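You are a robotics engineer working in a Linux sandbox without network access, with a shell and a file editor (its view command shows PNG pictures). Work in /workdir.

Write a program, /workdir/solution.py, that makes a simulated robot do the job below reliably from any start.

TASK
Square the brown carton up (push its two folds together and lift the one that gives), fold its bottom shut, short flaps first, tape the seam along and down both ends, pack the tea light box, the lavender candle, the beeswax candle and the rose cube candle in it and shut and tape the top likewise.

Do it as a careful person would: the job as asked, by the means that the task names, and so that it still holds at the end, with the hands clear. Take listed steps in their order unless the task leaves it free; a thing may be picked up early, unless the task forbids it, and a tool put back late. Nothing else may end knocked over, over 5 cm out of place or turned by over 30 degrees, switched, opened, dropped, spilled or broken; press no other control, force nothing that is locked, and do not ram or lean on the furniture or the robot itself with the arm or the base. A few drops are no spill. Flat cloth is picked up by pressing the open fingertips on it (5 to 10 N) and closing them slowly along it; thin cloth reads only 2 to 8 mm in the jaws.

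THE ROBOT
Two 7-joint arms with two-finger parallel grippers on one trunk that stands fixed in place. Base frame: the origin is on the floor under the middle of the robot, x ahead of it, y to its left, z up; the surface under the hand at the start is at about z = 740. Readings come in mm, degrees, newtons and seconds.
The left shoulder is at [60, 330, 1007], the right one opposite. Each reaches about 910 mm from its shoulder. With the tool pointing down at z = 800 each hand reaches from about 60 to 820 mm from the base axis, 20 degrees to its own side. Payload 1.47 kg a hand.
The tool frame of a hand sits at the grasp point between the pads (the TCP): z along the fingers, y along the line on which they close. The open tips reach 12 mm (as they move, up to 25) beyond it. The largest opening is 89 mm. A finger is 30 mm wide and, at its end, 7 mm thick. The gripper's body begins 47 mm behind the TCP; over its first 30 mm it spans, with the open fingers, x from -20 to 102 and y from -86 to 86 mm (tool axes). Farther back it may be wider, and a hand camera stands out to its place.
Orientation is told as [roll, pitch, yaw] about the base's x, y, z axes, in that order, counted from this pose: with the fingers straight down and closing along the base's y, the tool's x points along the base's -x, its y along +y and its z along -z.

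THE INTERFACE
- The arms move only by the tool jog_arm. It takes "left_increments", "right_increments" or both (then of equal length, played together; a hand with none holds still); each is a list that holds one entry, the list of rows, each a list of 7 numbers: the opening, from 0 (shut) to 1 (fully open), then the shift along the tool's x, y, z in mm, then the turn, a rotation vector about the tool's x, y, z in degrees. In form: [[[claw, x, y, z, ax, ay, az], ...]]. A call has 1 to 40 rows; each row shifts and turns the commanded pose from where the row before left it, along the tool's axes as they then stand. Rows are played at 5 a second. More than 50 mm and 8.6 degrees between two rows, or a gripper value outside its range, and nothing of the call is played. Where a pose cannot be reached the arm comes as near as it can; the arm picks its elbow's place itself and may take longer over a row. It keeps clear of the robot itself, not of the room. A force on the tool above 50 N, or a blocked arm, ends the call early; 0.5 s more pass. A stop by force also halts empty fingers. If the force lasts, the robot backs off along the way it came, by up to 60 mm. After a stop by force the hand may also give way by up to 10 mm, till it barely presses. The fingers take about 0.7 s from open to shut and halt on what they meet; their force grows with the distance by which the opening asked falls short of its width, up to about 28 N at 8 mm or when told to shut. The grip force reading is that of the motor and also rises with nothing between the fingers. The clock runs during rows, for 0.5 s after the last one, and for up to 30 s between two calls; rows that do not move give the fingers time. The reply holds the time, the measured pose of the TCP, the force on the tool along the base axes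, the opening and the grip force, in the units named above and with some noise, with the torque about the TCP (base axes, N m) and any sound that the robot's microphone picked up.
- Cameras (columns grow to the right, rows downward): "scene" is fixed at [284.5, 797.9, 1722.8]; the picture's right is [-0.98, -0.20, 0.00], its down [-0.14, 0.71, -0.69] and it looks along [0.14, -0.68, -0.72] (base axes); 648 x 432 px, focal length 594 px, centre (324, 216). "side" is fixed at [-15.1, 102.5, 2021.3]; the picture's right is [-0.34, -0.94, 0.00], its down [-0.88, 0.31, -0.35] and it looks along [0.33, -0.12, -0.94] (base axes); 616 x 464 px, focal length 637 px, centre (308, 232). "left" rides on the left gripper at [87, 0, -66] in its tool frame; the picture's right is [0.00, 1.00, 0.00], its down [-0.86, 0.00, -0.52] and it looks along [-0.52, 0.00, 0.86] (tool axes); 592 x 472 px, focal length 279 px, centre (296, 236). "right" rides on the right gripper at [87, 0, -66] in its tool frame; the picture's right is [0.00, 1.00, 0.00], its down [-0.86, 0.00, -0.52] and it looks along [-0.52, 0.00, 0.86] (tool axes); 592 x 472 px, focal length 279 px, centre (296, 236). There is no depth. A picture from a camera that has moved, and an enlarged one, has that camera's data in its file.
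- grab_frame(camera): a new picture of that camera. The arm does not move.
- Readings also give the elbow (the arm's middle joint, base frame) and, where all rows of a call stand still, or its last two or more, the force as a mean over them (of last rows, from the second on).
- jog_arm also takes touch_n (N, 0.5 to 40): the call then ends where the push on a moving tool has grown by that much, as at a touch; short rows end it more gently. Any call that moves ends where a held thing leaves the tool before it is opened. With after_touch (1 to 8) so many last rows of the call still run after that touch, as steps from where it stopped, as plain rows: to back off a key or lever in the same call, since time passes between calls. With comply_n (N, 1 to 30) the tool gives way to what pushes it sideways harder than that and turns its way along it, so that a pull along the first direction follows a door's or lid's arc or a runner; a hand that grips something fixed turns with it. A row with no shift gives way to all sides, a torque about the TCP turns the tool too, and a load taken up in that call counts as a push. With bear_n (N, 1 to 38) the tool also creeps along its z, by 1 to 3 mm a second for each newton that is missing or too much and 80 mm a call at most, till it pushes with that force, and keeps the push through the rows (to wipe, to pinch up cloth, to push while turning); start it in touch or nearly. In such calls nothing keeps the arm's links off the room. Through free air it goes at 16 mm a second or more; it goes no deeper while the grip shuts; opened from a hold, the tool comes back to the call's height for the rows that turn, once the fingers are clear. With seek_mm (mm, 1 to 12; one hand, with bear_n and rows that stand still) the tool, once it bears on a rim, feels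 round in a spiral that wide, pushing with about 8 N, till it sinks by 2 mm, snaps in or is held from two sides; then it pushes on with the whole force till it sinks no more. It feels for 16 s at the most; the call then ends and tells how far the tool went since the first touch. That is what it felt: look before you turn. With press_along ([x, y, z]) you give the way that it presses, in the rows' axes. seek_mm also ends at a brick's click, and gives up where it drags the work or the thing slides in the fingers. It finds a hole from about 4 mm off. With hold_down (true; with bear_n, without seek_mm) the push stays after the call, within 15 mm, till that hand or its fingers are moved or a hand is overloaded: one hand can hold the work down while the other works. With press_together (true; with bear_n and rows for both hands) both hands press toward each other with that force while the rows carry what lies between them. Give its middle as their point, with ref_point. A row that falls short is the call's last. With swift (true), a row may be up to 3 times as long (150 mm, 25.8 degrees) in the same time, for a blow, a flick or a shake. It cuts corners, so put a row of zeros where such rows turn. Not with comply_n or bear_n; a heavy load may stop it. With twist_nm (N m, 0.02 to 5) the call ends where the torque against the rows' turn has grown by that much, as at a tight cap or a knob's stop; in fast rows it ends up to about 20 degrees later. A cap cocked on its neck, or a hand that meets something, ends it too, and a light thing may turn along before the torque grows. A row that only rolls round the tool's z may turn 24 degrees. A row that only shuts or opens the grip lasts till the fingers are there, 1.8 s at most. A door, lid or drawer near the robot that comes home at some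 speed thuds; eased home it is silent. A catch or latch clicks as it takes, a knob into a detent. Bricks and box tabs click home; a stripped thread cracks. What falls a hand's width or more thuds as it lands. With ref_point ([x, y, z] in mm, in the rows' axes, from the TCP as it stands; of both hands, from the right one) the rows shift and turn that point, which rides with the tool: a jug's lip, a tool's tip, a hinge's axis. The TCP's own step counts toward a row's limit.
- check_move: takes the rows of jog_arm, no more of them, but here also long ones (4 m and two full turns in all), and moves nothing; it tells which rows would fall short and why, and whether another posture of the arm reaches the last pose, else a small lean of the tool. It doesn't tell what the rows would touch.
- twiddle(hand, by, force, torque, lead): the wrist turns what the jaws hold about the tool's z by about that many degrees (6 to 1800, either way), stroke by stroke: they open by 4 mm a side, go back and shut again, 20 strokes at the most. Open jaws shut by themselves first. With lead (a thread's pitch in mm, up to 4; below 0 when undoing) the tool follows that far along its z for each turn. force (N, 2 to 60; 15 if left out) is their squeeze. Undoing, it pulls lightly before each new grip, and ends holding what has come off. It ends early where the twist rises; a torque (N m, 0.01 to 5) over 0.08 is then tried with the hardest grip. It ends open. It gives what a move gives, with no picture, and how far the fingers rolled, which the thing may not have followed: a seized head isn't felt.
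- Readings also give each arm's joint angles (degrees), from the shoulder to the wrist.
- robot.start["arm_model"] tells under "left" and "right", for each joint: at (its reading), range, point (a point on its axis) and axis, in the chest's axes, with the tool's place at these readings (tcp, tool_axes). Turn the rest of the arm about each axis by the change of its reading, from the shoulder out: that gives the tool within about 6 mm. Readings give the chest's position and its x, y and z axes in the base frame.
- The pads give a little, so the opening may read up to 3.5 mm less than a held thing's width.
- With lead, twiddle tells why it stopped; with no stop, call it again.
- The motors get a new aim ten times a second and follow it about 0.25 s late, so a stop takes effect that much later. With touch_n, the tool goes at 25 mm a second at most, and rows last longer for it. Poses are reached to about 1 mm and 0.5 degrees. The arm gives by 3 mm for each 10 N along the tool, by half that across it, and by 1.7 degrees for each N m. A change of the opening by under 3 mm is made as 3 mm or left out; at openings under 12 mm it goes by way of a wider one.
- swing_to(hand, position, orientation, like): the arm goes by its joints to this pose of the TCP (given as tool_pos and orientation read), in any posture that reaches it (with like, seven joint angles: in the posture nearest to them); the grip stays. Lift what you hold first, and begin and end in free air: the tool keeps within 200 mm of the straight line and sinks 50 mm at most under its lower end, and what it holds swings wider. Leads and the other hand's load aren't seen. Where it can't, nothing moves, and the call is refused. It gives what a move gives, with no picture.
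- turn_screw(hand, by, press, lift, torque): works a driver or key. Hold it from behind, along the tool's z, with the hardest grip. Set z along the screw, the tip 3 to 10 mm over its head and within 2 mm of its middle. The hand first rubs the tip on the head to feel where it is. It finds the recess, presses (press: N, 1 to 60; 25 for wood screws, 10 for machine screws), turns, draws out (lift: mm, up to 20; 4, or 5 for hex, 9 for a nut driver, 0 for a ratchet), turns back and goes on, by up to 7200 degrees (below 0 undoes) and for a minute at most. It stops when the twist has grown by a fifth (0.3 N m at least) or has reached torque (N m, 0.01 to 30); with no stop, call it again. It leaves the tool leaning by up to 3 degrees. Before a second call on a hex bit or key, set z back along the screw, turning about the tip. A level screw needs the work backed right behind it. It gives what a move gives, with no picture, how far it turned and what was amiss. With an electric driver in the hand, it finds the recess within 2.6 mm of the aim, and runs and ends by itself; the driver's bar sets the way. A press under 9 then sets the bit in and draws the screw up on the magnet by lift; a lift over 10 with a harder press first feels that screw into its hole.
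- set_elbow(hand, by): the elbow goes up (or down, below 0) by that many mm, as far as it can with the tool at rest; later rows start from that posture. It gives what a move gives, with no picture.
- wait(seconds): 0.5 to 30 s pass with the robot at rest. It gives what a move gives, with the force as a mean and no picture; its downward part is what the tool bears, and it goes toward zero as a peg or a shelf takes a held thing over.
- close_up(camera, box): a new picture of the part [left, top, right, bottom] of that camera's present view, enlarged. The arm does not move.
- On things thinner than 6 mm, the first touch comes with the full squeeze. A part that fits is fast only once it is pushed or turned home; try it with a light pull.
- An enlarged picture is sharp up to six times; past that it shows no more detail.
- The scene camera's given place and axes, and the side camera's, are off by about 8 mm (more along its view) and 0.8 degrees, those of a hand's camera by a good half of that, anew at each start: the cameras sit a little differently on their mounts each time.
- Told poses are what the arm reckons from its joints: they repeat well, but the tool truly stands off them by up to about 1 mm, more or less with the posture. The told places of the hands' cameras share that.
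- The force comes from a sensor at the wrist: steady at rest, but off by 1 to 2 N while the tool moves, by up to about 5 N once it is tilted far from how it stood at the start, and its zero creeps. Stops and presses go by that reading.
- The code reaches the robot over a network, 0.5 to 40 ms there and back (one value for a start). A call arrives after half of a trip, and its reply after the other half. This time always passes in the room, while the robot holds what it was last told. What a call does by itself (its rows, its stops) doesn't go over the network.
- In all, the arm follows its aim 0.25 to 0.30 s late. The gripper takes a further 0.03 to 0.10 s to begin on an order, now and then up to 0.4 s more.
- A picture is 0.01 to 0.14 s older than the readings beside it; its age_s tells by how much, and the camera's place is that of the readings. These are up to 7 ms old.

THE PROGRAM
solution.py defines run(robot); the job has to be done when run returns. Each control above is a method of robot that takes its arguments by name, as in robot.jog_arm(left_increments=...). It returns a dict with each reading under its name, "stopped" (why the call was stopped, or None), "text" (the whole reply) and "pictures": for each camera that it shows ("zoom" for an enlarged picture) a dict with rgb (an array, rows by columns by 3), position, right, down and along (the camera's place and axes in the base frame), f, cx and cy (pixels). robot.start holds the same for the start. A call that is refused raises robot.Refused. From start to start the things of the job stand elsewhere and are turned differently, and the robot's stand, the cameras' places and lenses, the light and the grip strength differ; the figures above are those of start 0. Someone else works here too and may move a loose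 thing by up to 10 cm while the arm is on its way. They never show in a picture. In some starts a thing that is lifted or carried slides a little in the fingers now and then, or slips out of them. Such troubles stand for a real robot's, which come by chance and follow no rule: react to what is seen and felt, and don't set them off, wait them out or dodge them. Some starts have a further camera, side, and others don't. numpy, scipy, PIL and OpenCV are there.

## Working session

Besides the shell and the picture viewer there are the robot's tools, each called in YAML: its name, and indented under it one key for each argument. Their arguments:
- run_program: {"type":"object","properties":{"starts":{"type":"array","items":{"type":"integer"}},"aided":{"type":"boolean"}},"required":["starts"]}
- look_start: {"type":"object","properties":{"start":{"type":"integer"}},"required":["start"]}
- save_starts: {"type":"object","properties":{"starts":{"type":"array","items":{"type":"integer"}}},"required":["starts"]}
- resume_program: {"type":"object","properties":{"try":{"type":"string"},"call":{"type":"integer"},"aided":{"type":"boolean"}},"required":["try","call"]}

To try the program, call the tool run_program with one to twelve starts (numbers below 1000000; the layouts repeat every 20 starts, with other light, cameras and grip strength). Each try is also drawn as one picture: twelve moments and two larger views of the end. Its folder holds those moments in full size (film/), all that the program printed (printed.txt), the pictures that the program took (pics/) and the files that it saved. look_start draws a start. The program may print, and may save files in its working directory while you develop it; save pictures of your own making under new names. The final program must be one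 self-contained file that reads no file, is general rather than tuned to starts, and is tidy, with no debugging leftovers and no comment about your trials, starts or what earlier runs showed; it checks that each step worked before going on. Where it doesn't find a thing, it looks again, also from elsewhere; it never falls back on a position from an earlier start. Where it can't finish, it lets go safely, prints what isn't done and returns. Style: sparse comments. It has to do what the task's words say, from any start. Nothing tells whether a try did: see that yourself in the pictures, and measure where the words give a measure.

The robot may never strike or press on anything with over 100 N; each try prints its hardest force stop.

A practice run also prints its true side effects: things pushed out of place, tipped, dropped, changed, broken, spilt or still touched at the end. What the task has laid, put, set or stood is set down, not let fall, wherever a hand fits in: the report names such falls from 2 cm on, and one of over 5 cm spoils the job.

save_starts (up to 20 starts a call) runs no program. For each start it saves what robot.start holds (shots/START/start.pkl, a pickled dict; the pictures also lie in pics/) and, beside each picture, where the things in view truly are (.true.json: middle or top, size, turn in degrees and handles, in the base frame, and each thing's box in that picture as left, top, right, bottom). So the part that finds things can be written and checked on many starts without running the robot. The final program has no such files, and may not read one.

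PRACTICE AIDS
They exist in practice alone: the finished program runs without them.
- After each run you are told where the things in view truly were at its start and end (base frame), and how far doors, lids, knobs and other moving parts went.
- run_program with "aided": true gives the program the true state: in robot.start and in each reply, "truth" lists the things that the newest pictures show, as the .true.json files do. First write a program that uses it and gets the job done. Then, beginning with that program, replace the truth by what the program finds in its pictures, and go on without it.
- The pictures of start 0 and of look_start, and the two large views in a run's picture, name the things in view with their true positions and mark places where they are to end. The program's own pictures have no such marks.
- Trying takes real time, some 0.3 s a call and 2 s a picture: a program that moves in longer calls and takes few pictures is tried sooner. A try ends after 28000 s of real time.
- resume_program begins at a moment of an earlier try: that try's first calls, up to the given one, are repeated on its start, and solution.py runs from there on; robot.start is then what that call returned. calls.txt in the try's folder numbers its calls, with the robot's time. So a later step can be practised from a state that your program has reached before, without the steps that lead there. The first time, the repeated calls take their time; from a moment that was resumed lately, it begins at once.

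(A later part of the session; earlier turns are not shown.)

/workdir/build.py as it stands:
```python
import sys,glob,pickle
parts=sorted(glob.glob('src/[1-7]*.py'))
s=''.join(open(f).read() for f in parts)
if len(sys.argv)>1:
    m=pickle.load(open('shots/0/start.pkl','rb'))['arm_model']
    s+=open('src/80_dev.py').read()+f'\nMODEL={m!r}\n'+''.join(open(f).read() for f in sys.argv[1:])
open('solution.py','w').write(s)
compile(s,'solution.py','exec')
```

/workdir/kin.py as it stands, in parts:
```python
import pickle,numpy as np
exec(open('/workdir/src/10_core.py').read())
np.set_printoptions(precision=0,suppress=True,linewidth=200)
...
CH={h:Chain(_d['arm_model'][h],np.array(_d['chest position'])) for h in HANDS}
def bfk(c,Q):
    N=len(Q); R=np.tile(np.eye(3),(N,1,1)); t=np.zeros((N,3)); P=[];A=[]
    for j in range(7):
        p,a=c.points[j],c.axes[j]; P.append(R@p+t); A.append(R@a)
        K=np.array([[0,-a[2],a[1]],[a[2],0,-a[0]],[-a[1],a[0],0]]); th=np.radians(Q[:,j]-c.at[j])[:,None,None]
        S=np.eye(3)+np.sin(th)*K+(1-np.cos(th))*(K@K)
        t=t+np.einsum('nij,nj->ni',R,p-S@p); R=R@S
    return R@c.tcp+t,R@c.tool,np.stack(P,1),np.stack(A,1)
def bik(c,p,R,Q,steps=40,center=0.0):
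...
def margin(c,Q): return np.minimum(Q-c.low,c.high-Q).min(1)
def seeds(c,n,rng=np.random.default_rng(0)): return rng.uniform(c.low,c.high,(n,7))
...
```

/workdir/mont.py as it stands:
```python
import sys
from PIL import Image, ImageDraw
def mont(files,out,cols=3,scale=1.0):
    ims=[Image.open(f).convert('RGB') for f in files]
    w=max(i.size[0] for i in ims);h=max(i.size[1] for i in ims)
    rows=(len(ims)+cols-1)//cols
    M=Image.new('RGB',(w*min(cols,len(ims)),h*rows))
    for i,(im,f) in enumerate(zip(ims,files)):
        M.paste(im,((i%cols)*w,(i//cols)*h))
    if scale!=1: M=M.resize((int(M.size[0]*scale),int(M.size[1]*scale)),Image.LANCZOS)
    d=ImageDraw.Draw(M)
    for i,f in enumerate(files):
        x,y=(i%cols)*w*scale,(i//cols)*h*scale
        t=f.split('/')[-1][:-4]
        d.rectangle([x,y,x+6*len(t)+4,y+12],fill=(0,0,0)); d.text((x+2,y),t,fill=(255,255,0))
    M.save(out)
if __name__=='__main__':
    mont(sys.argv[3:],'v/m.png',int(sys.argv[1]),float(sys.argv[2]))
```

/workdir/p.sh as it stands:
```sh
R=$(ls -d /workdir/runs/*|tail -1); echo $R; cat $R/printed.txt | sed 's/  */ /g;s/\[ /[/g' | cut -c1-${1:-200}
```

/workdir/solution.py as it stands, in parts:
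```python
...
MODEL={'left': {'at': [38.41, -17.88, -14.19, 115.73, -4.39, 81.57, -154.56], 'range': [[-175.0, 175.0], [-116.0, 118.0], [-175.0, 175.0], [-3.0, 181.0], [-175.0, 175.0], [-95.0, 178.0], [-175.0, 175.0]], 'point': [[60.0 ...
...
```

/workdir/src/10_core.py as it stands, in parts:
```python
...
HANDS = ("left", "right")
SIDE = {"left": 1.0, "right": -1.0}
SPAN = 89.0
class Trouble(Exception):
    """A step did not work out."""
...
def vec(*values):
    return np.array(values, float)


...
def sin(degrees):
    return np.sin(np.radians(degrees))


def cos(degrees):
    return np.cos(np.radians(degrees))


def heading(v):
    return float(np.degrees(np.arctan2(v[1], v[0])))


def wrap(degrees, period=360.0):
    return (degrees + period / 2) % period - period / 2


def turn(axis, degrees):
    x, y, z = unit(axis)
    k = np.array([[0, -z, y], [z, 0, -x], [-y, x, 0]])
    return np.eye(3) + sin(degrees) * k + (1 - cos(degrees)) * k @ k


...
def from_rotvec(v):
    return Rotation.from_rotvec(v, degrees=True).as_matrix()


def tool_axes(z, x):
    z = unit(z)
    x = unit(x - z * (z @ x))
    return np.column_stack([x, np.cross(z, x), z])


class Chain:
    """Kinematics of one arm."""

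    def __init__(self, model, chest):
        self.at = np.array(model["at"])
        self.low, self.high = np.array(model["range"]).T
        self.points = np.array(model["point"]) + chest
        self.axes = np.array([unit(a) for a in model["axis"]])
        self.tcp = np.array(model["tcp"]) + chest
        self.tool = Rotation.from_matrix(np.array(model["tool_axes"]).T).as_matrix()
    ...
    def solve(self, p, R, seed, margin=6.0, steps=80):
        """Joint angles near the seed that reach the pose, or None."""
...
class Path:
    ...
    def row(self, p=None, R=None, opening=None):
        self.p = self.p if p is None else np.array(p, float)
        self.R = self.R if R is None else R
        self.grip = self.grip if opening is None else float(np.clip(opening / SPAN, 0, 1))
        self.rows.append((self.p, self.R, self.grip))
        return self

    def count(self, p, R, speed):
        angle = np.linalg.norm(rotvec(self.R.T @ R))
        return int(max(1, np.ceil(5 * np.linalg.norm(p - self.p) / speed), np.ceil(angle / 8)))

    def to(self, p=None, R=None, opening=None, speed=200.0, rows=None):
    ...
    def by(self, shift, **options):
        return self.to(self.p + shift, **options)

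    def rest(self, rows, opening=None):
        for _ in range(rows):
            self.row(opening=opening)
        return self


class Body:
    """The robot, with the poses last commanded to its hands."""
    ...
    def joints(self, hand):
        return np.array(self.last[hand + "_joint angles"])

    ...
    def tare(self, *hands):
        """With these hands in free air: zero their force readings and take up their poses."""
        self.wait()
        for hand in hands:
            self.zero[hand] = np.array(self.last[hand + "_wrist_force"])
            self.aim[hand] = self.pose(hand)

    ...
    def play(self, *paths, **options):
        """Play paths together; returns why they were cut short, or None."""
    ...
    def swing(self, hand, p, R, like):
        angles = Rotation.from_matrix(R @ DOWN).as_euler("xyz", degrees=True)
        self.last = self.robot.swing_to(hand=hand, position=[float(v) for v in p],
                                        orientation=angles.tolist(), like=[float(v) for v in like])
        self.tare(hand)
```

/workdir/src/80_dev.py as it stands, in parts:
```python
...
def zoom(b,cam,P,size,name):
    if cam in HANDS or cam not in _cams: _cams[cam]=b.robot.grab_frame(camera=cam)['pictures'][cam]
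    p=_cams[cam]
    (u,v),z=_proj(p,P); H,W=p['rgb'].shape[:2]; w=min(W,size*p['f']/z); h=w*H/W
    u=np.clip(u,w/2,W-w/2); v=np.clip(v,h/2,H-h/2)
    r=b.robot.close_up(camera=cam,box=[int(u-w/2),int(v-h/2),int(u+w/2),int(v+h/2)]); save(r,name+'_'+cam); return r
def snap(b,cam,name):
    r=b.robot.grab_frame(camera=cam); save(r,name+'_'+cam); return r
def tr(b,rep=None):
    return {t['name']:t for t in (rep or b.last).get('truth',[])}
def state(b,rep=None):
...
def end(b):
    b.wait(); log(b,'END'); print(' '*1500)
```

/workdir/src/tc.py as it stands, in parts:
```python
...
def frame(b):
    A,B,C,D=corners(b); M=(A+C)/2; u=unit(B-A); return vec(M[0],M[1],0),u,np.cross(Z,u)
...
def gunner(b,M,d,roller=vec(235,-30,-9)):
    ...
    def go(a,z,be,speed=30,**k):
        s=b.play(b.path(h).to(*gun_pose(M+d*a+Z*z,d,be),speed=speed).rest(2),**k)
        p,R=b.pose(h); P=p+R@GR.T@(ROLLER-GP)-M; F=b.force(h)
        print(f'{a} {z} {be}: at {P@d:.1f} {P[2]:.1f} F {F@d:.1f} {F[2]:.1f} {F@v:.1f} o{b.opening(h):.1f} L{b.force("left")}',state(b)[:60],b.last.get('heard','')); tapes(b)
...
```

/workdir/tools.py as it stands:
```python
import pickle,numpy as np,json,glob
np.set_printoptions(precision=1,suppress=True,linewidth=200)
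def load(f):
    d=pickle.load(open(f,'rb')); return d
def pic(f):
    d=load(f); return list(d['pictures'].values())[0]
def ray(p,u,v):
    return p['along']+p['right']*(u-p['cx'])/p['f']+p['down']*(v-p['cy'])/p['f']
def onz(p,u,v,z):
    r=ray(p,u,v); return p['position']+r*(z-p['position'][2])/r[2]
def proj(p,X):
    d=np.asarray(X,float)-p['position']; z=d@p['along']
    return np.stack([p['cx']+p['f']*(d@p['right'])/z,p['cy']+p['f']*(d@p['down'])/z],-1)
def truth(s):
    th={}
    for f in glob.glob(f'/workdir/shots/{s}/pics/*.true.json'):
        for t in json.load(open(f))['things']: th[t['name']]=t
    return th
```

```bash
cd /workdir && sh p.sh 300; R=$(ls -d runs/*|tail -1); tail -1 $R/calls.txt; python3 mont.py 3 0.8 $R/d0*.png
```

```text
/workdir/runs/017_start4
['stopped', 'text', 'time', 'left_tool_pos', 'left_orientation', 'left_wrist_force', 'left_mean force', 'left_wrist_torque', 'left_opening', 'left_gripper_force', 'left_joint angles', 'left_elbow', 'right_tool_pos', 'right_orientation', 'right_wrist_force', 'right_mean force', 'right_wrist_torque', 
-45 8 10: at -43.9 12.1 F -1.0 14.4 1.0 o22.0 L[0.3 1.5 7. ] C[385, -82, 856] y-103 t90 Bb=90 Bw=90 Fb=90 Lb=90 Lw=90 Rb= 
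 262.2 off: l [511.2 165.2 989.3] F[0.2 -0.4 0.3] o27.2 | C[385, -82, 856] y-103 t90 Bb=90 Bw=90 Fb=90 Ft=1 Lb=90 Lw=90 Rb=90 Rw=90 
0 8 10: at 0.3 11.8 F -1.3 14.0 0.8 o22.0 L[0.1 -0.4 0.5] C[385, -82, 856] y-103 t90 Bb=90 Bw=90 Fb=90 Ft=1 Lb=90 Lw=9 rip, rip
 heard: rip, rip
50 8 10: at 50.1 11.6 F -1.2 15.4 0.3 o22.0 L[0.3 -0.5 0.2] C[385, -82, 856] y-103 t90 Bb=90 Bw=90 Fb=90 Ft=1 Lb=90 Lw=9 rip, rip
 heard: rip, rip
90 8 10: at 92.1 11.8 F 0.1 14.3 1.3 o22.0 L[0.3 -0.4 0.5] C[387, -73, 863] y-103 t90 Bb=90 Bw=90 Fb=90 Ft=1 Lb=90 Lw=9 rip
 heard: rip
 STOP fell short
90 40 10: at 88.1 34.7 F 0.5 -0.2 0.3 o22.0 L[0.3 -0.4 0.4] C[385, -82, 856] y-103 t90 Bb=90 Fb=90 Ft=1 Lb=90 Lw=90 Rb=9 
120 90 10: at 121.1 90.2 F 0.5 -0.1 0.2 o22.0 L[0.4 -0.5 0.4] C[385, -82, 856] y-103 t90 Bb=90 Bw=90 Fb=90 Ft=1 Lb=90 Lw=9 
-200 150 10: at -200.5 148.9 F 0.6 -0.2 0.3 o22.0 L[0.3 -0.3 0.4] C[385, -82, 856] y-103 t90 Bb=90 Bw=90 Fb=90 Ft=1 Lb=90 Lw=9 snap
 heard: snap
 283.6 END: l [511.3 165. 989.2] F[0.3 -0.3 0.5] o27.2 | r [398. -288. 1248.5] F[0.4 0.4 -0.2] o22.0 | C[385, -82, 856] y-103 t90 Bb=90 Bw=90 Fb=90 Ft=1 Lb=90 Lw=90 Rb=90 Rw=90 
 
144 283.6 s wait
```

View /workdir/v/m.png

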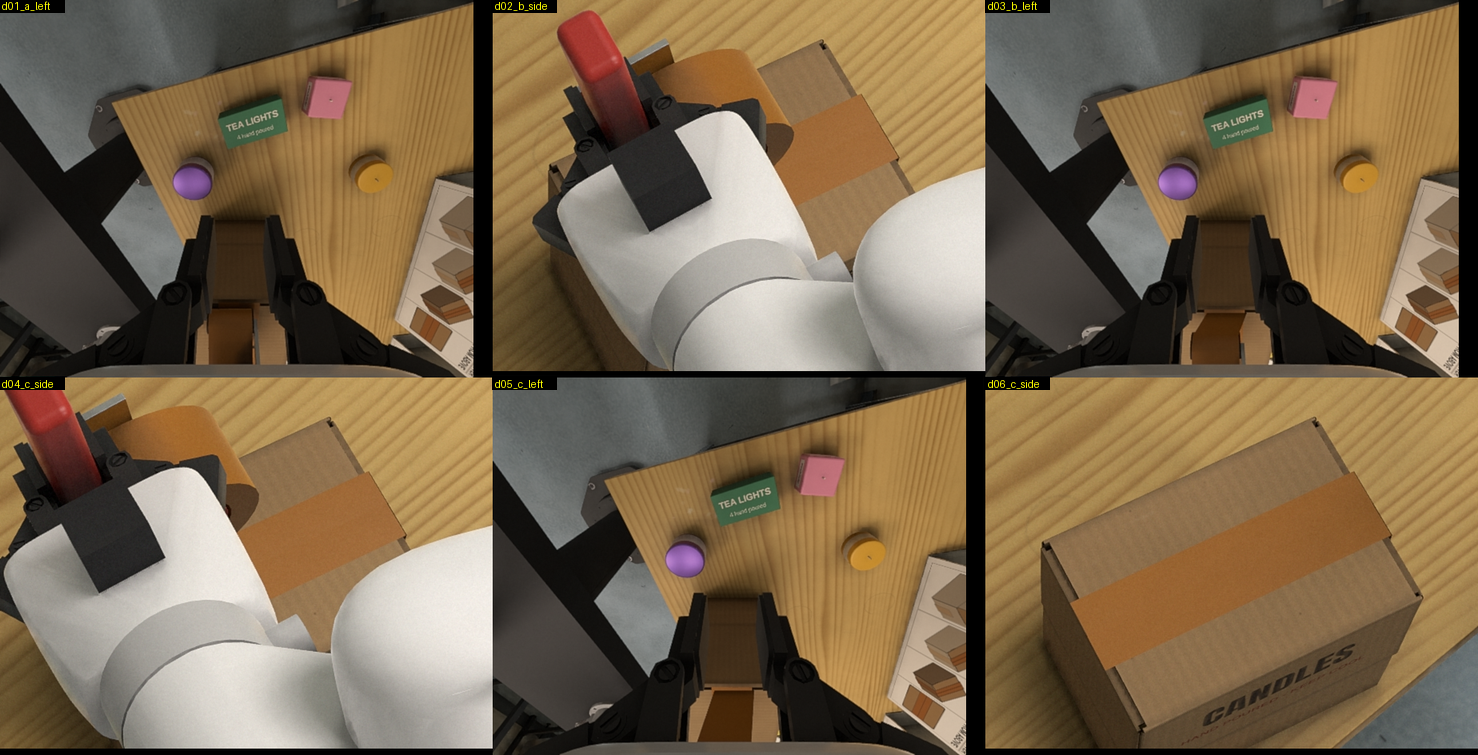

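```bash
cd /workdir
sed -n 127,134p runs/017_start4/calls.txt
cat > src/t8.py <<'EOF'
def run(robot):
    b=Body(robot,MODEL); b.grip['right']=0; h='right'; b.zero[h]=vec(0,0,-4)
    M,u,v=frame(b); d=-u; M=M+Z*910.2; go=gunner(b,M,d)
    b.aim[h]=(b.aim[h][0]-Z*8.2,b.aim[h][1])
    go(50,8,10)
    for be in (-20,-35,-42,-47,-52,-57,-62): go(50,9,be)
    zoom(b,'side',M,300,'b'); snap(b,'left','b')
    go(55,20,-62);go(65,35,-62); go(80,60,-62);  snap(b,'left','b'); go(100,100,-50); go(100,130,-30); go(100,160,0)
    end(b)
EOF
python3 build.py src/tc.py src/t8.py
```

```text
127 259.9 s jog_arm
128 262.2 s jog_arm
129 264.8 s jog_arm
130 267.5 s jog_arm
131 269.9 s jog_arm
132 269.9 s grab_frame
133 272.2 s jog_arm
134 273.2 s wait
```

resume_program:
  try: "017_start4"
  call: 130
  aided: true

```text
start 4: the program ran to its end; ended at 305 s after 20 calls; force stops 1, the hardest at 54 N; side effects: oc gun is still touched; picture: runs/018_start4/film.png
truly, at the start (base frame, mm): brown carton middle [482.0, -59.0, 742.0], turned -95.0 degrees; tea light box middle [532.0, 170.0, 758.0], turned 4.0 degrees; brown carton inside top [437.0, -55.0, 808.0], turned -95.0 degrees; lavender candle middle [429.0, 107.0, 760.0], turned -58.0 degrees; beeswax candle middle [690.0, 51.0, 757.0], turned 45.0 degrees; rose cube candle middle [627.0, 178.0, 758.0], turned -107.0 degrees; brown carton back wall middle [471.0, -188.0, 750.0], turned to 178.0 degrees (shut 90.0, open 0.0); brown carton back bottom flap middle [387.0, -181.0, 750.0], turned to 0.0 degrees (shut 90.0, open 0.0); brown carton front bottom flap middle [398.0, -52.0, 742.0], turned to 0.0 degrees (shut 90.0, open 0.0); brown carton left wall middle [484.0, -29.0, 748.0],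 turned to 2.0 degrees (shut 90.0, open 0.0); brown carton left bottom flap middle [404.0, -22.0, 748.0], turned to 0.0 degrees (shut 90.0, open 0.0); brown carton back top flap middle [555.0, -195.0, 750.0], turned to 0.0 degrees (shut 90.0, open 0.0); brown carton front top flap middle [565.0, -66.0, 742.0], turned to 0.0 degrees (shut 90.0, open 0.0); brown carton left top flap middle [564.0, -35.0, 748.0], turned to 0.0 degrees (shut 90.0, open 0.0); red tape gun middle [557.0, -381.0, 769.0], turned -5.0 degrees
truly, at the end (base frame, mm): brown carton middle [382.0, -84.0, 856.0], turned -101.0 degrees; tea light box middle [532.0, 170.0, 758.0], turned 4.0 degrees; brown carton inside top [448.0, -97.0, 901.0], turned -101.0 degrees; lavender candle middle [429.0, 107.0, 760.0], turned -58.0 degrees; beeswax candle middle [690.0, 51.0, 757.0], turned 45.0 degrees; rose cube candle middle [627.0, 178.0, 758.0], turned -107.0 degrees; red tape gun middle [451.0, -42.0, 1217.0], turned 164.0 degrees; brown carton left wall middle [467.0, -2.0, 856.0], turned to 89.8 degrees (shut 90.0, open 0.0); brown carton left bottom flap middle [460.0, -35.0, 903.0], turned to 90.1 degrees (shut 90.0, open 0.0); brown carton left top flap middle [467.0, -2.0, 777.0], turned to 0.0 degrees (shut 90.0, open 0.0); brown carton back bottom flap middle [481.0, -104.0, 907.0], turned to 90.4 degrees (shut 90.0, open 0.0); brown carton front bottom flap middle [415.0, -91.0, 907.0], turned to 90.3 degrees (shut 90.0, open 0.0); brown carton back wall middle [514.0, -110.0, 856.0], turned to 90.2 degrees (shut 90.0, open 0.0); brown carton right bottom flap middle [436.0, -160.0, 903.0], turned to 90.1 degrees (shut 90.0, open 0.0); brown carton front top flap middle [383.0, -85.0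, 773.0], turned to 1.8 degrees (shut 90.0, open 0.0); brown carton right wall middle [430.0, -192.0, 856.0], turned to 89.8 degrees (shut 90.0, open 0.0)
truly, parts that move: brown carton back wall turns from 90 (shut) to 0 (open) degrees: 178 at the start, 90.1 to 178 on the way, 90.2 at the end; brown carton back bottom flap turns from 90 (shut) to 0 (open) degrees: 0 at the start, 0 to 90.4 on the way, 90.4 at the end; brown carton front bottom flap turns from 90 (shut) to 0 (open) degrees: 0 at the start, 0 to 90.4 on the way, 90.3 at the end; brown carton left wall turns from 90 (shut) to 0 (open) degrees: 2 at the start, 2 to 89.8 on the way, 89.8 at the end; brown carton left bottom flap turns from 90 (shut) to 0 (open) degrees: 0 at the start, 0 to 90.1 on the way, 90.1 at the end; brown carton back top flap turns from 90 (shut) to 0 (open) degrees: 0 at the start, 0 to 0 on the way, 0 at the end; brown carton front top flap turns from 90 (shut) to 0 (open) degrees: 0 at the start, -3.8 to 1.8 on the way, 1.8 at the end; brown carton left top flap turns from 90 (shut) to 0 (open) degrees: 0 at the start, 0 to 0 on the way, 0 at the end
Bb=90 Bw=90 Fb=90 Ft=-1 Lb=90 Lw= 
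55 20 -62: at 50.6 54.5 F -7.3 42.4 0.9 o22.0 L[0.4 0.  0.2] C[385, -85, 856] y-101 t90 Bb=90 Bw=90 Fb=90 Ft=1 Lb=90 Lw=9 
65 35 -62: at 62.5 51.5 F -6.6 20.2 0.7 o22.0 L[ 0.2 -0.3  0.3] C[384, -85, 856] y-101 t90 Bb=90 Bw=90 Fb=90 Ft=2 Lb=90 Lw=9 
80 60 -62: at 80.8 58.9 F 0.3 0.2 0.2 o22.0 L[ 0.3 -0.3  0.5] C[382, -84, 856] y-101 t90 Bb=90 Bw=90 Fb=90 Ft=2 Lb=90 Lw=9 
100 100 -50: at 101.5 101.4 F 0.2 -0.1 0.6 o22.0 L[ 0.5 -0.2  0.5] C[382, -84, 856] y-101 t90 Bb=90 Bw=90 Fb=90 Ft=2 Lb=90 Lw=9 snap
    heard: snap
100 130 -30: at 101.8 130.3 F 0.3 -0.3 0.1 o22.0 L[ 0.5 -0.3  0.4] C[382, -84, 856] y-101 t90 Bb=90 Bw=90 Fb=90 Ft=2 Lb=90 Lw=9 
100 160 0: at 102.2 161.2 F 0.3 -0.2 0.2 o22.0 L[ 0.4 -0.3  0.5] C[382, -84, 856] y-101 t90 Bb=90 Bw=90 Fb=90 Ft=2 Lb=90 Lw=9 
 304.7 END: l [511.3 165.2 989. ] F[ 0.4 -0.3  0.4] o27.2 | r [ 457.   -25.2 1258.2] F[ 0.3  0.2 -0.2] o22.0 | C[382, -84, 856] y-101 t90 Bb=90 Bw=90 Fb=90 Ft=2 Lb=90 Lw=90 Rb=90 Rw=90
```

```bash
cd /workdir && sh p.sh 300 | sed 's/L\[.*Lw=9//' | grep -v "^ heard"; R=$(ls -d runs/*|tail -1); tail -1 $R/calls.txt; python3 mont.py 3 0.7 $R/d0*.png
```

```text
/workdir/runs/018_start4
50 8 10: at 50.7 11.8 F -0.5 7.9 0.4 o22.0  
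50 9 -20: at 48.7 9.5 F 0.1 3.8 0.1 o22.0  
50 9 -35: at 48.4 8.5 F 0.5 1.7 0.3 o22.0  
50 9 -42: at 48.3 12.1 F 0.3 7.6 -0.2 o22.0  
50 9 -47: at 47.9 23.4 F -3.6 20.9 -0.3 o22.0 L[0.2 -0.4 0.3] C[387, -82, 856] y-103 t90 Bb=90 Bw=90 Fb=90 Ft=-1 Lb=90 Lw= 
50 9 -52: at 45.5 35.5 F -8.1 32.9 0.1 o22.0 L[0.4 -0.4 0.5] C[390, -83, 856] y-103 t90 Bb=90 Bw=90 Fb=90 Ft=-3 Lb=90 Lw= 
50 9 -57: at 42.6 44.5 F -11.2 40.6 -0.4 o22.4 L[0.6 -0.4 0.5] C[390, -83, 856] y-103 t90 Bb=90 Bw=90 Fb=90 Ft=-4 Lb=90 Lw= 
 STOP stopped in row 4 (right hand): the force on the tool passed its limit at 54 N (the readings are from after the
50 9 -62: at 39.7 53.2 F 0.8 7.1 -1.2 o22.0 L[0.4 0. 0.4] C[388, -87, 857] y-101 t90 Bb=90 Bw=90 Fb=90 Ft=-1 Lb=90 Lw= 
55 20 -62: at 50.6 54.5 F -7.3 42.4 0.9 o22.0  
65 35 -62: at 62.5 51.5 F -6.6 20.2 0.7 o22.0  
80 60 -62: at 80.8 58.9 F 0.3 0.2 0.2 o22.0  
100 100 -50: at 101.5 101.4 F 0.2 -0.1 0.6 o22.0  snap
100 130 -30: at 101.8 130.3 F 0.3 -0.3 0.1 o22.0  
100 160 0: at 102.2 161.2 F 0.3 -0.2 0.2 o22.0  
 304.7 END: l [511.3 165.2 989. ] F[0.4 -0.3 0.4] o27.2 | r [457. -25.2 1258.2] F[0.3 0.2 -0.2] o22.0 | C[382, -84, 856] y-101 t90 Bb=90 Bw=90 Fb=90 Ft=2 Lb=90 Lw=90 Rb=90 Rw=90 
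 
150 304.7 s wait
```

View /workdir/v/m.png

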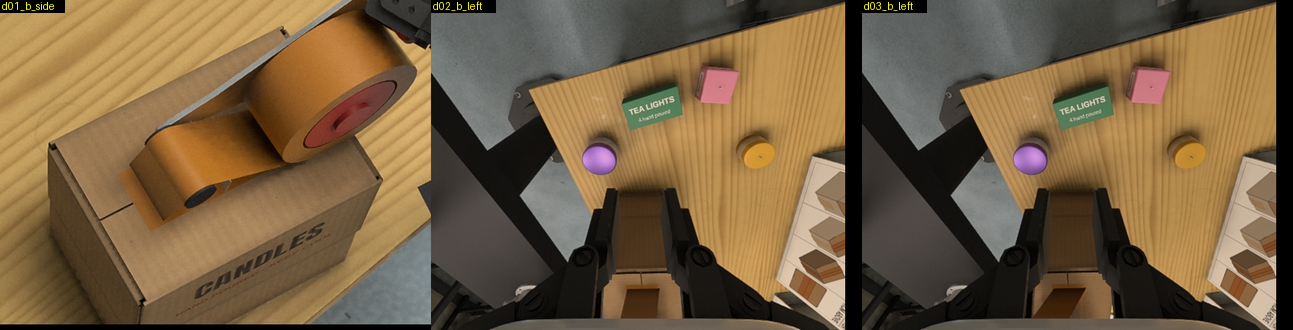

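```bash
cd /workdir
cat >> kin.py <<'EOF'
def tip(o): return np.sqrt(55**2-(o/2-9)**2)-30
def best(h,ps,n=50):
    c=CH[h]; S=seeds(c,n); S[:,[0,2,4]]*=0.4; S[:,1]*=0.3; S[:,5]=np.abs(S[:,5])
    Q,ok=bik(c,*ps[0],S,50,0.3); Q=Q[ok]; m=np.full(len(Q),999.); T=Q[:,None]
    for p,R in ps:
        if not len(Q): break
        Q1,ok=bik(c,p,R,Q,10,0.3); el=bfk(c,Q1)[2][:,3,2]
        ok&=(np.abs(Q1-Q).max(1)<50)&(el>1050); m=np.minimum(m,margin(c,Q1))[ok]; Q=Q1[ok]; T=np.concatenate([T[ok],Q[:,None]],1)
    return (int(m.max()),T[m.argmax()][1:]) if len(Q) else (-1,None)
EOF
cat > scan2.py <<'EOF'
from kin import *
from tools import truth
np.set_printoptions(precision=0)
def pose(h,P,u,tilt,pitch,cfg):
    out=-u*SIDE[h]; z=-out*sin(tilt)-Z*cos(tilt); x={'out':out,'in':-out,'v':np.cross(Z,u)}[cfg]
    R=turn(u,pitch)@tool_axes(z,x); return P-R[:,2]*17,R
for cfg,tilt in (('out',22),('out',30),('in',45),('v',40)):
  for hd in (-90,-75,-60,-45):
    u=vec(cos(hd),sin(hd),0); o=[]
    for M in ((440,-50),(440,-130),(500,-50),(500,-130)):
        M=vec(*M,740)
        o.append([best(h,[pose(h,M+Z*z-u*SIDE[h]*100,u,tilt,pt,cfg) for z,pt in [(68,45)]+[(150,a) for a in range(45,-46,-15)]+[(60,-45)]])[0] for h in HANDS])
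    print(cfg,tilt,hd,o)
for s in range(20):
    c=truth(s)['brown carton']; u=vec(cos(c['yaw']),sin(c['yaw']),0); C=vec(*c['centre'][:2],740)
    L=[pose('left',C-110*u,u,0,0,'out'),pose('left',C-60*u,u,28,0,'out'),pose('left',C-60*u+Z*68,u,22,22,'out'),pose('left',C-60*u+Z*68,u,22,45,'out')]
    Rr=[pose('right',C+240*u,u,6,0,'out'),pose('right',C+160*u+Z*110,u,6,0,'out'),pose('right',C+160*u+Z*68,u,22,22,'out'),pose('right',C+160*u+Z*68,u,22,45,'out')]
    l,r=best('left',L),best('right',Rr); print(s,l[0],r[0],l[1] is not None and l[1][0],r[1] is not None and r[1][-1])
EOF
time python3 scan2.py
```

```text
out 22 -90 [[30, 22], [40, 16], [35, 32], [42, 28]]
out 22 -75 [[30, 27], [40, 23], [39, 38], [48, 34]]
out 22 -60 [[29, 34], [24, 33], [36, -1], [42, -1]]
out 22 -45 [[-1, -1], [-1, 45], [-1, -1], [-1, -1]]
out 30 -90 [[26, 22], [29, 17], [30, 32], [39, 29]]
out 30 -75 [[26, 28], [39, 25], [30, 38], [40, 36]]
out 30 -60 [[27, 37], [38, 37], [36, -1], [45, -1]]
out 30 -45 [[24, -1], [38, 48], [28, -1], [-1, -1]]
in 45 -90 [[19, 14], [25, 17], [29, 28], [35, 28]]
in 45 -75 [[14, 27], [20, 28], [23, 35], [31, 38]]
in 45 -60 [[22, 40], [22, 32], [22, -1], [34, -1]]
in 45 -45 [[25, -1], [33, -1], [31, -1], [42, -1]]
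v 40 -90 [[27, 22], [25, 17], [33, 32], [34, 29]]
v 40 -75 [[14, 29], [23, 30], [21, 41], [33, 41]]
v 40 -60 [[17, 42], [-1, 45], [22, -1], [23, -1]]
v 40 -45 [[28, -1], [36, 42], [35, -1], [43, -1]]
0 23 7 [-37. -70.  94. 147.  82.  71. 107.] [-10. -22.  26. 174. 120.  38. -32.]
1 38 17 [-57. -56. 109. 121.  67.  59. 123.] [-68. -13.  43. 164.  88.  55. -36.]
2 52 32 [-79. -55. 114. 114.  62.  57. 108.] [ 52.   8. -57. 148. 104.  42. -31.]
3 49 2 [-92. -61. 118.  97.  61.  63.  60.] [-18. -65. 114. 176. 138.  16.  81.]
4 36 24 [ 38.  27.  -5. 118.   4.  34. 115.] [-62. -16.  81. 157. 148.  29. -33.]
5 62 32 [ 62.  47. -26.  88.  25.  50. 113.] [  69.  -76. -107.  149. -120.   22.  139.]
6 37 -1 [-58. -42. 112. 134.  59.  46. 106.] False
7 50 24 [ 58.  40. -25. 102.  23.  44. 107.] [-85. -47.  92. 156. 132.  59.  -6.]
8 43 12 [-70. -69. 103. 114.  75.  70.  90.] [-42. -18.  41. 168. 123.  39. -32.]
9 41 31 [ 99.  66. -75. 115.  73.  67.  89.] [ 82.  15. -75. 149. 123.  39. -28.]
10 52 30 [ 50.  41. -19.  98.  18.  45. 108.] [-92. -29.  98. 150. 132.  43. -17.]
11 57 32 [ 75.  46. -39.  99.  37.  49. 111.] [-108.   75.   72.  148. -115.   20.  132.]
12 38 28 [-67. -52. 106. 131.  67.  55. 103.] [-79.  25.  86. 149. 120.  12. -56.]
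13 30 19 [-65. -29. 108. 147.  52.  35. 104.] [126.  29. -99. 161. 131.  46. -20.]
14 42 4 [-62. -58. 106. 126.  70.  60.  94.] [-24. -26.  29. 176. 124.  37. -30.]
15 52 24 [ 90.  43. -47. 110.  43.  47. 115.] [  61.  -65. -112.  157. -106.   10.  118.]
16 24 56 [ 74.  51. -43.  93.  42.  54. 143.] [-29.  40.  27. 101.  50.  42.  -6.]
17 19 14 [-71. -53. 102. 138.  70.  56.  59.] [-17. -65. 105. 166. 144.  21.  54.]
18 35 11 [-53. -57. 109. 120.  67.  59. 124.] [-102.  -40.   68.  170.   91.   84.  -39.]
19 26 1 [-63. -50. 104. 137.  68.  54.  77.] [-16. -63.  97. 179. 153.  35.  31.]
real	0m9.026s
user	0m9.054s
sys	0m0.072s
```

```bash
cd /workdir
python3 - <<'EOF'
s=open('/workdir/src/10_core.py').read()
s=s.replace('''class Chain:
''','''def leaning(x, toward, tilt):
    """Tool axes of a hand that points down, its wrist leaning toward a level direction."""
    return tool_axes(-Z * cos(tilt) - toward * sin(tilt), x)


def level(degrees):
    return vec(cos(degrees), sin(degrees), 0)


def tip(opening):
    """How far the fingertips reach beyond the TCP."""
    return np.sqrt(55 ** 2 - (opening / 2 - 9) ** 2) - 30


def against(point, normal, R, opening):
    """Pose and opening that set the fingertips on a surface."""
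    stand_off = 15 * abs(normal @ R[:, 0]) + (opening / 2 + 7) * abs(normal @ R[:, 1])
    return point + normal * stand_off - R[:, 2] * tip(opening), R, opening


def lean_and_yaw(R):
    axis = np.cross(-Z, R[:, 2])
    lean = axis * np.degrees(np.arctan2(np.linalg.norm(axis), -R[2, 2])) / max(np.linalg.norm(axis), 1e-9)
    return lean, heading(from_rotvec(-lean) @ R[:, 0])


class Chain:
''')
s=s.replace('''    def rest(self, rows''','''    def over(self, p, R, opening=None, floor=lambda p: 0.0, speed=220.0):
        """Travel no lower than floor(place), turning the way that keeps the wrist off its stop."""
        p0, shoulder = self.p, vec(60, 330 * SIDE[self.hand], 0)
        (lean0, yaw0), (lean1, yaw1) = lean_and_yaw(self.R), lean_and_yaw(R)
        yaw0, yaw1 = (heading(q - shoulder) + wrap(yaw - heading(q - shoulder)) for q, yaw in ((p0, yaw0), (p, yaw1)))
        angle = abs(yaw1 - yaw0) + np.linalg.norm(lean1 - lean0)
        n = int(max(5 * np.linalg.norm(p - p0) / speed, angle / 8)) + 1
        for f in np.linspace(0, 1, n + 1):
            q = p0 + f * (p - p0)
            q[2] = max(q[2], floor(q))
            axes = from_rotvec(lean0 + f * (lean1 - lean0)) @ tool_axes(-Z, level(yaw0 + f * (yaw1 - yaw0)))
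            self.to(q, axes, opening if f else None, speed)
        return self.to(p, speed=speed)

    def rest(self, rows''')
open('/workdir/src/10_core.py','w').write(s)
EOF
cat > src/30_job.py <<'EOF'


# ---------------------------------------------------------------- the job

class Job:
    def __init__(self, body, eyes):
        self.body, self.eyes = body, eyes
        self.things = eyes.things
        self.height = 12.0

    def floor(self, p):
        """Lowest safe height of a travelling TCP."""
        gap = np.linalg.norm((p - self.things["carton"].p)[:2]) - 230
        return TABLE + max(110.0, self.height + 55 - 2 * max(gap, 0))

    def move(self, *paths, **options):
        stopped = self.body.play(*paths, **options)
        if stopped:
            raise Trouble(stopped)

    def push(self, *paths):
        stopped = self.body.push(*paths)
        if stopped:
            raise Trouble(stopped)

    def travel(self, hand, p, R, opening=None):
        return self.body.path(hand).over(p, R, opening, self.floor)

    def both(self, *stages, speed=60.0):
        """Move both hands in step through stages, each a function of the hand."""
        paths = [self.body.path(hand) for hand in HANDS]
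        for stage in stages:
            goals = [stage(hand) for hand in HANDS]
            rows = max(path.count(*goal[:2], speed) for path, goal in zip(paths, goals))
            for path, goal in zip(paths, goals):
                path.to(*goal, speed=speed, rows=rows)
        self.push(*[path.rest(2) for path in paths])

    def gather(self, stage):
        self.push(*[self.travel(hand, *stage(hand)).rest(2) for hand in HANDS])
        self.body.tare(*HANDS)

    def park(self, *hands):
        homes = {hand: (vec(400, 330 * SIDE[hand], TABLE + 300), tool_axes(-Z, X)) for hand in hands}
        self.push(*[self.travel(hand, *home) for hand, home in homes.items()])
        for hand, home in homes.items():
            posture = self.body.chain[hand].solve(*home, vec(0, -20, 0, 120, 0, 80, 0))
            if np.abs(self.body.joints(hand) - posture).max() > 12:
                self.body.swing(hand, *home, posture)

    def feel_table(self, hand):
        """Lower the fingertips onto the table; returns the height that it reads for them."""
        body = self.body
        start = body.aim[hand][0]
        if not body.play(body.path(hand).by(-Z * 14, speed=5), touch_n=2.0):
            raise Trouble("the table is not felt")
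        p, R = body.pose(hand)
        low = p[2] - against(np.zeros(3), Z, R, body.opening(hand))[0][2]
        self.push(body.path(hand).to(start, speed=30).rest(1))
        body.tare(hand)
        return low

    # ------------------------------------------------------------ squaring

    def square(self, key=0.0):
        body, flat = self.body, self.things["carton"]
        u, opening = flat.u, 60.0
        fold = flat.p - u * (LONG + SHORT)
        lift_axes = leaning(u, u, 6)

        def slide(angle):
            return u * np.interp(angle, [25, 80], [0, 85])

        def stop(angle):
            tilt = np.clip(angle - 37, 0, 50)
            edge = CARD * (1 + cos(angle)) - 1.5
            run = min(30 * cos(tilt), edge * cos(tilt) / max(sin(tilt), 1e-6))
            heel = fold + slide(angle) - u * (CARD * sin(angle) + run) + Z * 1.5
            R = leaning(u, -u, tilt)
            return heel - R @ vec(-15, 0, tip(opening)), R, opening

        def lifter(angle):
            corner = fold + slide(angle) + u * 2 * LONG + Z * (CARD + 0.6) + 2 * SHORT * (u * cos(angle) + Z * sin(angle))
            return corner - lift_axes @ vec(-15, 0, tip(opening)), lift_axes, opening

        def beside(gap, rise):
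            def stage(hand):
                p, R, _ = stop(2) if hand == "left" else lifter(2)
                return p - u * SIDE[hand] * gap + Z * rise[hand], R, opening
            return stage

        self.gather(beside(7, {"left": 70, "right": 70}))
        self.both(beside(7, {"left": 5, "right": 1}))
        body.tare(*HANDS)
        rise = {hand: self.feel_table(hand) - TABLE for hand in HANDS}
        rise["right"] += key
        self.both(beside(7, rise), beside(-4, rise), speed=15)
        note(body, f"folds {rise}")
        slack = {hand: body.pose(hand)[0] - beside(0, rise)(hand)[0] for hand in HANDS}
        if abs((slack["right"] - slack["left"]) @ u) > 5:
            raise Trouble("the folds are not felt")
        fold = fold + u * (slack["left"] @ u)
        here, bias = 2.0, -4.0 - slack["left"] @ u
        for angle in (2, 2, 8, 14, 22, 30, 38, 46, 54, 62, 70, 78, 86, 94, 102, 110):
            radial = u * cos(here) + Z * sin(here)
            force = np.interp(angle, [8, 14, 22, 30, 95, 110], [22, 17, 13, 10, 9, 6])
            felt = body.force("right")
            bias -= (force - felt @ radial) * np.interp(angle, [20, 80], [0.55, 0.3])
            lag = body.aim["right"][0] - body.pose("right")[0]
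            across = Z * cos(here) - u * sin(here)
            give = (body.aim["left"][0] - body.pose("left")[0]) @ u + 0.55 * (force * cos(angle) - (felt @ radial) * cos(here))
            left, right = body.path("left"), body.path("right")
            ahead = [body.aim["left"][0] - stop(here)[0], body.aim["right"][0] - lifter(here)[0]]
            wanted = [u * give + Z * rise["left"],
                      (u * cos(angle) + Z * sin(angle)) * bias + across * (lag @ across) * (angle > 20) + Z * rise["right"]]
            for f in np.linspace(0, 1, 6)[1:]:
                a = here + f * (angle - here)
                if angle <= 86:
                    left.row(stop(a)[0] + ahead[0] + f * (wanted[0] - ahead[0]), stop(a)[1])
                right.row(lifter(a)[0] + ahead[1] + f * (wanted[1] - ahead[1]))
            if here == 86:
                self.push(body.path("left").by(-u * 25 + Z * 15).by(-u * 110 + Z * 110))
            self.push(left, right.rest(2))
            here = angle
            note(body, f"sq {angle} Fr={body.force('right') @ (u * cos(here) + Z * sin(here)):.1f} b={bias:.1f}")
        offset = body.pose("right")[0] - lifter(here)[0] - u * 1.0
        path = body.path("right")
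        for angle in np.linspace(here, 129, 8):
            path.row(lifter(angle)[0] + offset)
        self.push(path.rest(3))
        note(body, "over")
        path = body.path("right")
        for angle in np.linspace(129, 92, 12):
            path.row(lifter(angle)[0] + offset + Z * (129 - angle) / 12)
        self.push(path.by(Z * 50))
        note(body, "squared")
        self.things["carton"] = Thing(fold + slide(90) + u * LONG, flat.yaw)
        self.height = 2 * (SHORT + CARD)

    # ------------------------------------------------------------ handling the box with both hands

    def handle(self, goal, heights, pitches):
        """Take the box between its end walls, turn it about its length and set it down at the goal."""
        body, box = self.body, self.things["carton"]
        opening = 60.0

        def hold(f, height, gap):
            u = level(box.yaw + f * (goal.yaw - box.yaw))
            middle = box.p + f * (goal.p - box.p) + Z * height
            pitch = turn(u, pitches[0] + f * (pitches[1] - pitches[0]))

            def stage(hand):
                out, tilt = -u * SIDE[hand], {"left": 50, "right": 24}[hand]
                point = middle + out * (LONG + CARD + gap) - pitch @ Z * 15 * sin(tilt)
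                return against(point, out, pitch @ leaning(u, out, tilt), opening)
            return stage

        self.gather(hold(0, heights[0], 25))
        gap = -1.5
        for _ in range(4):
            self.both(hold(0, heights[0], gap), speed=25)
            squeeze = (body.force("right") - body.force("left")) @ box.u / 2
            note(body, f"squeeze {gap:.1f} {squeeze:.1f}")
            if squeeze > 5:
                break
            gap -= min(2.5, 0.45 * (7 - squeeze))
        else:
            raise Trouble("the carton is not felt between the hands")
        top = 185.0 if pitches[0] != pitches[1] else heights[0] + 75
        steps = int(max(abs(pitches[1] - pitches[0]) / 5, abs(goal.yaw - box.yaw) / 4, 2))
        self.both(*[hold(f, top, gap) for f in np.linspace(0, 1, steps + 1)], hold(1, heights[1] + 12, gap), speed=80)
        note(body, "turned")
        self.both(hold(1, heights[1] - 0.5, gap), speed=20)
        note(body, "down")
        self.both(hold(1, heights[1], 3), speed=10)
        self.both(hold(1, heights[1], 25))
        self.things["carton"] = goal
        note(body, "free")

    # ------------------------------------------------------------ flaps

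    def fold_short(self, rim):
        box = self.things["carton"]

        def press(angle, gap=0.0):
            def stage(hand):
                out = -box.u * SIDE[hand]
                normal = out * cos(angle) + Z * sin(angle)
                point = box.p + out * LONG + Z * (rim - 4) + 42 * (Z * cos(angle) - out * sin(angle))
                opening = np.interp(angle, [20, 60], [56, 16])
                return against(point + normal * (CARD + gap), normal, leaning(box.u, out, 22), opening)
            return stage

        self.gather(press(0, 28))
        self.both(*[press(a) for a in (0, 5, 10, 15)], speed=25)
        note(self.body, "short 15")
        self.both(*[press(a) for a in range(20, 136, 5)])
        note(self.body, "short 135")
        self.both(*[press(a) for a in range(125, 40, -10)], press(45, 30))
        note(self.body, "short free")

    def long_flaps(self, rim, angle, gap=0.0):
        """Closed fingertips on the outer faces of both long flaps."""
        box = self.things["carton"]

        def stage(hand):
            out = box.v * SIDE[hand]
            normal = out * cos(angle) + Z * sin(angle)
            point = box.p + out * SHORT + Z * rim + np.interp(angle, [0, 70], [50, 42]) * (Z * cos(angle) - out * sin(angle))
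            return against(point + normal * (CARD + gap), normal, leaning(box.u, out, 32), 0.0)
        return stage

    def fold_long(self, rim):
        self.gather(self.long_flaps(rim, 0, 25))
        self.both(*[self.long_flaps(rim, a) for a in (0, 5, 10, 15)], speed=25)
        note(self.body, "long 15")
        self.both(*[self.long_flaps(rim, a) for a in range(20, 81, 5)])
        note(self.body, "long 80")
        self.both(*[self.long_flaps(rim, a) for a in range(70, 10, -10)], self.long_flaps(rim, 20, 30))
        note(self.body, "long free")

    def bear(self, hand, direction, force, give):
        """Creep along a direction until the hand presses with that force."""
        body = self.body
        for _ in range(6):
            missing = force + body.force(hand) @ direction
            if abs(missing) < 0.12 * force:
                return
            self.push(body.path(hand).by(direction * np.clip(missing * give, -5, 5), speed=12).rest(2))
        raise Trouble("the carton does not bear the hand")

    def hold_shut(self, rim):
        body, box = self.body, self.things["carton"]
        R = leaning(box.u, -box.u, 30)

        def press(angle, gap=0.0):
            opening = min(SPAN, 2 * (SHORT - 48 * sin(angle) + CARD * cos(angle)))
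            return against(box.p - box.u * 50 + Z * (rim + 48 * cos(angle) + CARD * sin(angle) + gap), Z, R, opening)

        self.push(self.travel("left", *press(30, 30)).rest(2))
        body.tare("left")
        path = body.path("left")
        for angle in range(30, 91, 4):
            path.to(*press(angle), speed=50)
        self.push(path.by(-Z * 3).rest(2))
        self.bear("left", -Z, 17, 0.35)
        note(body, "held")
EOF
cat > src/20_things.py <<'EOF'


# ---------------------------------------------------------------- things

TABLE = 740.0
CARD, LONG, SHORT, DEEP, FLAP = 3.5, 95.0, 65.0, 50.75, 65.3


class Thing:
    """Where something stands on the table."""

    def __init__(self, p, yaw):
        self.p, self.yaw = vec(p[0], p[1], TABLE), float(yaw)
        self.u, self.v = level(yaw), level(yaw + 90)

    def at(self, u, v, z=0.0):
        return self.p + self.u * u + self.v * v + Z * z
EOF
cat >> src/80_dev.py <<'EOF'
def note(b,tag):
    s=f"{b.last['time']:5.0f} {tag}: "
    for h in HANDS:
        c=b.chain[h]; q=b.joints(h); m=np.minimum(q-c.low,c.high-q)
        s+=f"{h[0]}F{b.force(h)} J{m.argmin()+1}:{m.min():.0f} "
    print(s+state(b))
class TrueEyes:
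    def __init__(s,b):
        s.b=b; s.things={}; s.update()
    def update(s):
        T=tr(s.b)
        for n,k in (('tea','tea light box'),('lavender','lavender candle'),('beeswax','beeswax candle'),('rose','rose cube candle')):
            if k in T: s.things[n]=Thing(T[k]['centre'],T[k]['yaw'])
        if 'red tape gun' in T:
            g=T['red tape gun']; t=Thing(g['centre'],g['yaw']); s.things['gun']=Thing(t.at(-93.3,-16.8),g['yaw'])
        if 'brown carton' in T:
            c=T['brown carton']; t=Thing(c['centre'],wrap(c['yaw']+80,180)-80)
            if T.get('brown carton left wall',{'now':0})['now']<10 and c['centre'][2]<745: t=Thing(t.at(65,0),t.yaw)
            elif c['centre'][2]>760:
                k=T.get('brown carton inside'); t=Thing(k['top'],t.yaw)
            s.things['carton']=t
EOF
cat > src/m1.py <<'EOF'
def run(robot):
    b=Body(robot,MODEL); j=Job(b,TrueEyes(b))
    try:
        j.park(*HANDS)
        j.square()
        W=Thing((465,-75),-40)
        j.handle(W,(68.5,68.5),(0,0))
        j.handle(W,(68.5,116),(58,-32)); j.height=232
        j.fold_short(166.7); j.fold_long(166.7); j.park('right'); j.hold_shut(166.7)
    except Trouble as e: print('TROUBLE',e)
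    end(b)
EOF
python3 build.py src/m1.py
```

```text
(no output)
```

run_program:
  starts: [4]
  aided: true

```text
start 4: the program ran to its end; ended at 5 s after 4 calls; force stops 0; side effects: none; picture: runs/019_start4/film.png
truly, at the start (base frame, mm): brown carton middle [482.0, -59.0, 742.0], turned -95.0 degrees; tea light box middle [532.0, 170.0, 758.0], turned 4.0 degrees; brown carton inside top [437.0, -55.0, 808.0], turned -95.0 degrees; lavender candle middle [429.0, 107.0, 760.0], turned -58.0 degrees; beeswax candle middle [690.0, 51.0, 757.0], turned 45.0 degrees; rose cube candle middle [627.0, 178.0, 758.0], turned -107.0 degrees; brown carton back wall middle [471.0, -188.0, 750.0], turned to 178.0 degrees (shut 90.0, open 0.0); brown carton back bottom flap middle [387.0, -181.0, 750.0], turned to 0.0 degrees (shut 90.0, open 0.0); brown carton front bottom flap middle [398.0, -52.0, 742.0], turned to 0.0 degrees (shut 90.0, open 0.0); brown carton left wall middle [484.0, -29.0, 748.0], turned to 2.0 degrees (shut 90.0, open 0.0); brown carton left bottom flap middle [404.0, -22.0, 748.0], turned to 0.0 degrees (shut 90.0, open 0.0); brown carton back top flap middle [555.0, -195.0, 750.0], turned to 0.0 degrees (shut 90.0, open 0.0); brown carton front top flap middle [565.0, -66.0, 742.0], turned to 0.0 degrees (shut 90.0, open 0.0); brown carton left top flap middle [564.0, -35.0, 748.0], turned to 0.0 degrees (shut 90.0, open 0.0); red tape gun middle [557.0, -381.0, 769.0], turned -5.0 degrees
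truly, at the end (base frame, mm): brown carton middle [482.0, -59.0, 742.0], turned -95.0 degrees; tea light box middle [532.0, 170.0, 758.0], turned 4.0 degrees; brown carton inside top [437.0, -55.0, 808.0], turned -95.0 degrees; lavender candle middle [429.0, 107.0, 760.0], turned -58.0 degrees; beeswax candle middle [690.0, 51.0, 757.0], turned 45.0 degrees; rose cube candle middle [627.0, 178.0, 758.0], turned -107.0 degrees; brown carton back wall middle [471.0, -188.0, 750.0], turned to 178.0 degrees (shut 90.0, open 0.0); brown carton back bottom flap middle [387.0, -181.0, 750.0], turned to 0.0 degrees (shut 90.0, open 0.0); brown carton back top flap middle [555.0, -195.0, 750.0], turned to 0.0 degrees (shut 90.0, open 0.0); brown carton front bottom flap middle [398.0, -52.0, 742.0], turned to 0.0 degrees (shut 90.0, open 0.0); brown carton left wall middle [484.0, -29.0, 748.0], turned to 2.0 degrees (shut 90.0, open 0.0); brown carton left bottom flap middle [404.0, -22.0, 748.0], turned to 0.0 degrees (shut 90.0, open 0.0); brown carton front top flap middle [565.0, -66.0, 742.0], turned to 0.0 degrees (shut 90.0, open 0.0); brown carton left top flap middle [564.0, -35.0, 748.0], turned to 0.0 degrees (shut 90.0, open 0.0); red tape gun middle [557.0, -381.0, 769.0], turned -5.0 degrees; yellow wax sponge middle [460.0, -511.0, 747.0], turned 0.0 degrees
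truly, parts that move: brown carton back wall turns from 90 (shut) to 0 (open) degrees: 178 at the start, 178 to 178 on the way, 178 at the end; brown carton back bottom flap turns from 90 (shut) to 0 (open) degrees: 0 at the start, 0 to 0 on the way, 0 at the end; brown carton front bottom flap turns from 90 (shut) to 0 (open) degrees: 0 at the start, 0 to 0 on the way, 0 at the end; brown carton left wall turns from 90 (shut) to 0 (open) degrees: 2 at the start, 2 to 2 on the way, 2 at the end; brown carton left bottom flap turns from 90 (shut) to 0 (open) degrees: 0 at the start, 0 to 0 on the way, 0 at the end; brown carton back top flap turns from 90 (shut) to 0 (open) degrees: 0 at the start, 0 to 0 on the way, 0 at the end; brown carton front top flap turns from 90 (shut) to 0 (open) degrees: 0 at the start, 0 to 0 on the way, 0 at the end; brown carton left top flap turns from 90 (shut) to 0 (open) degrees: 0 at the start, 0 to 0 on the way, 0 at the end
   STOP fell short
TROUBLE fell short
   5.4 END: l [ 520.9  340.4 1024.6] F[ 0.   0.  -0.1] o88.8 | r [ 432.1 -188.  1003.7] F[ 0.2 -0.1 -0.2] o88.8 | C[482, -59, 742] y-95 t0 Bw=178 Lw=2
```

```bash
cd /workdir && sh p.sh 170
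```

```text
/workdir/runs/019_start4
 STOP fell short
TROUBLE fell short
 5.4 END: l [520.9 340.4 1024.6] F[0. 0. -0.1] o88.8 | r [432.1 -188. 1003.7] F[0.2 -0.1 -0.2] o88.8 | C[482, -59, 742] y-95 t0 Bw=178 Lw=2 
 
```

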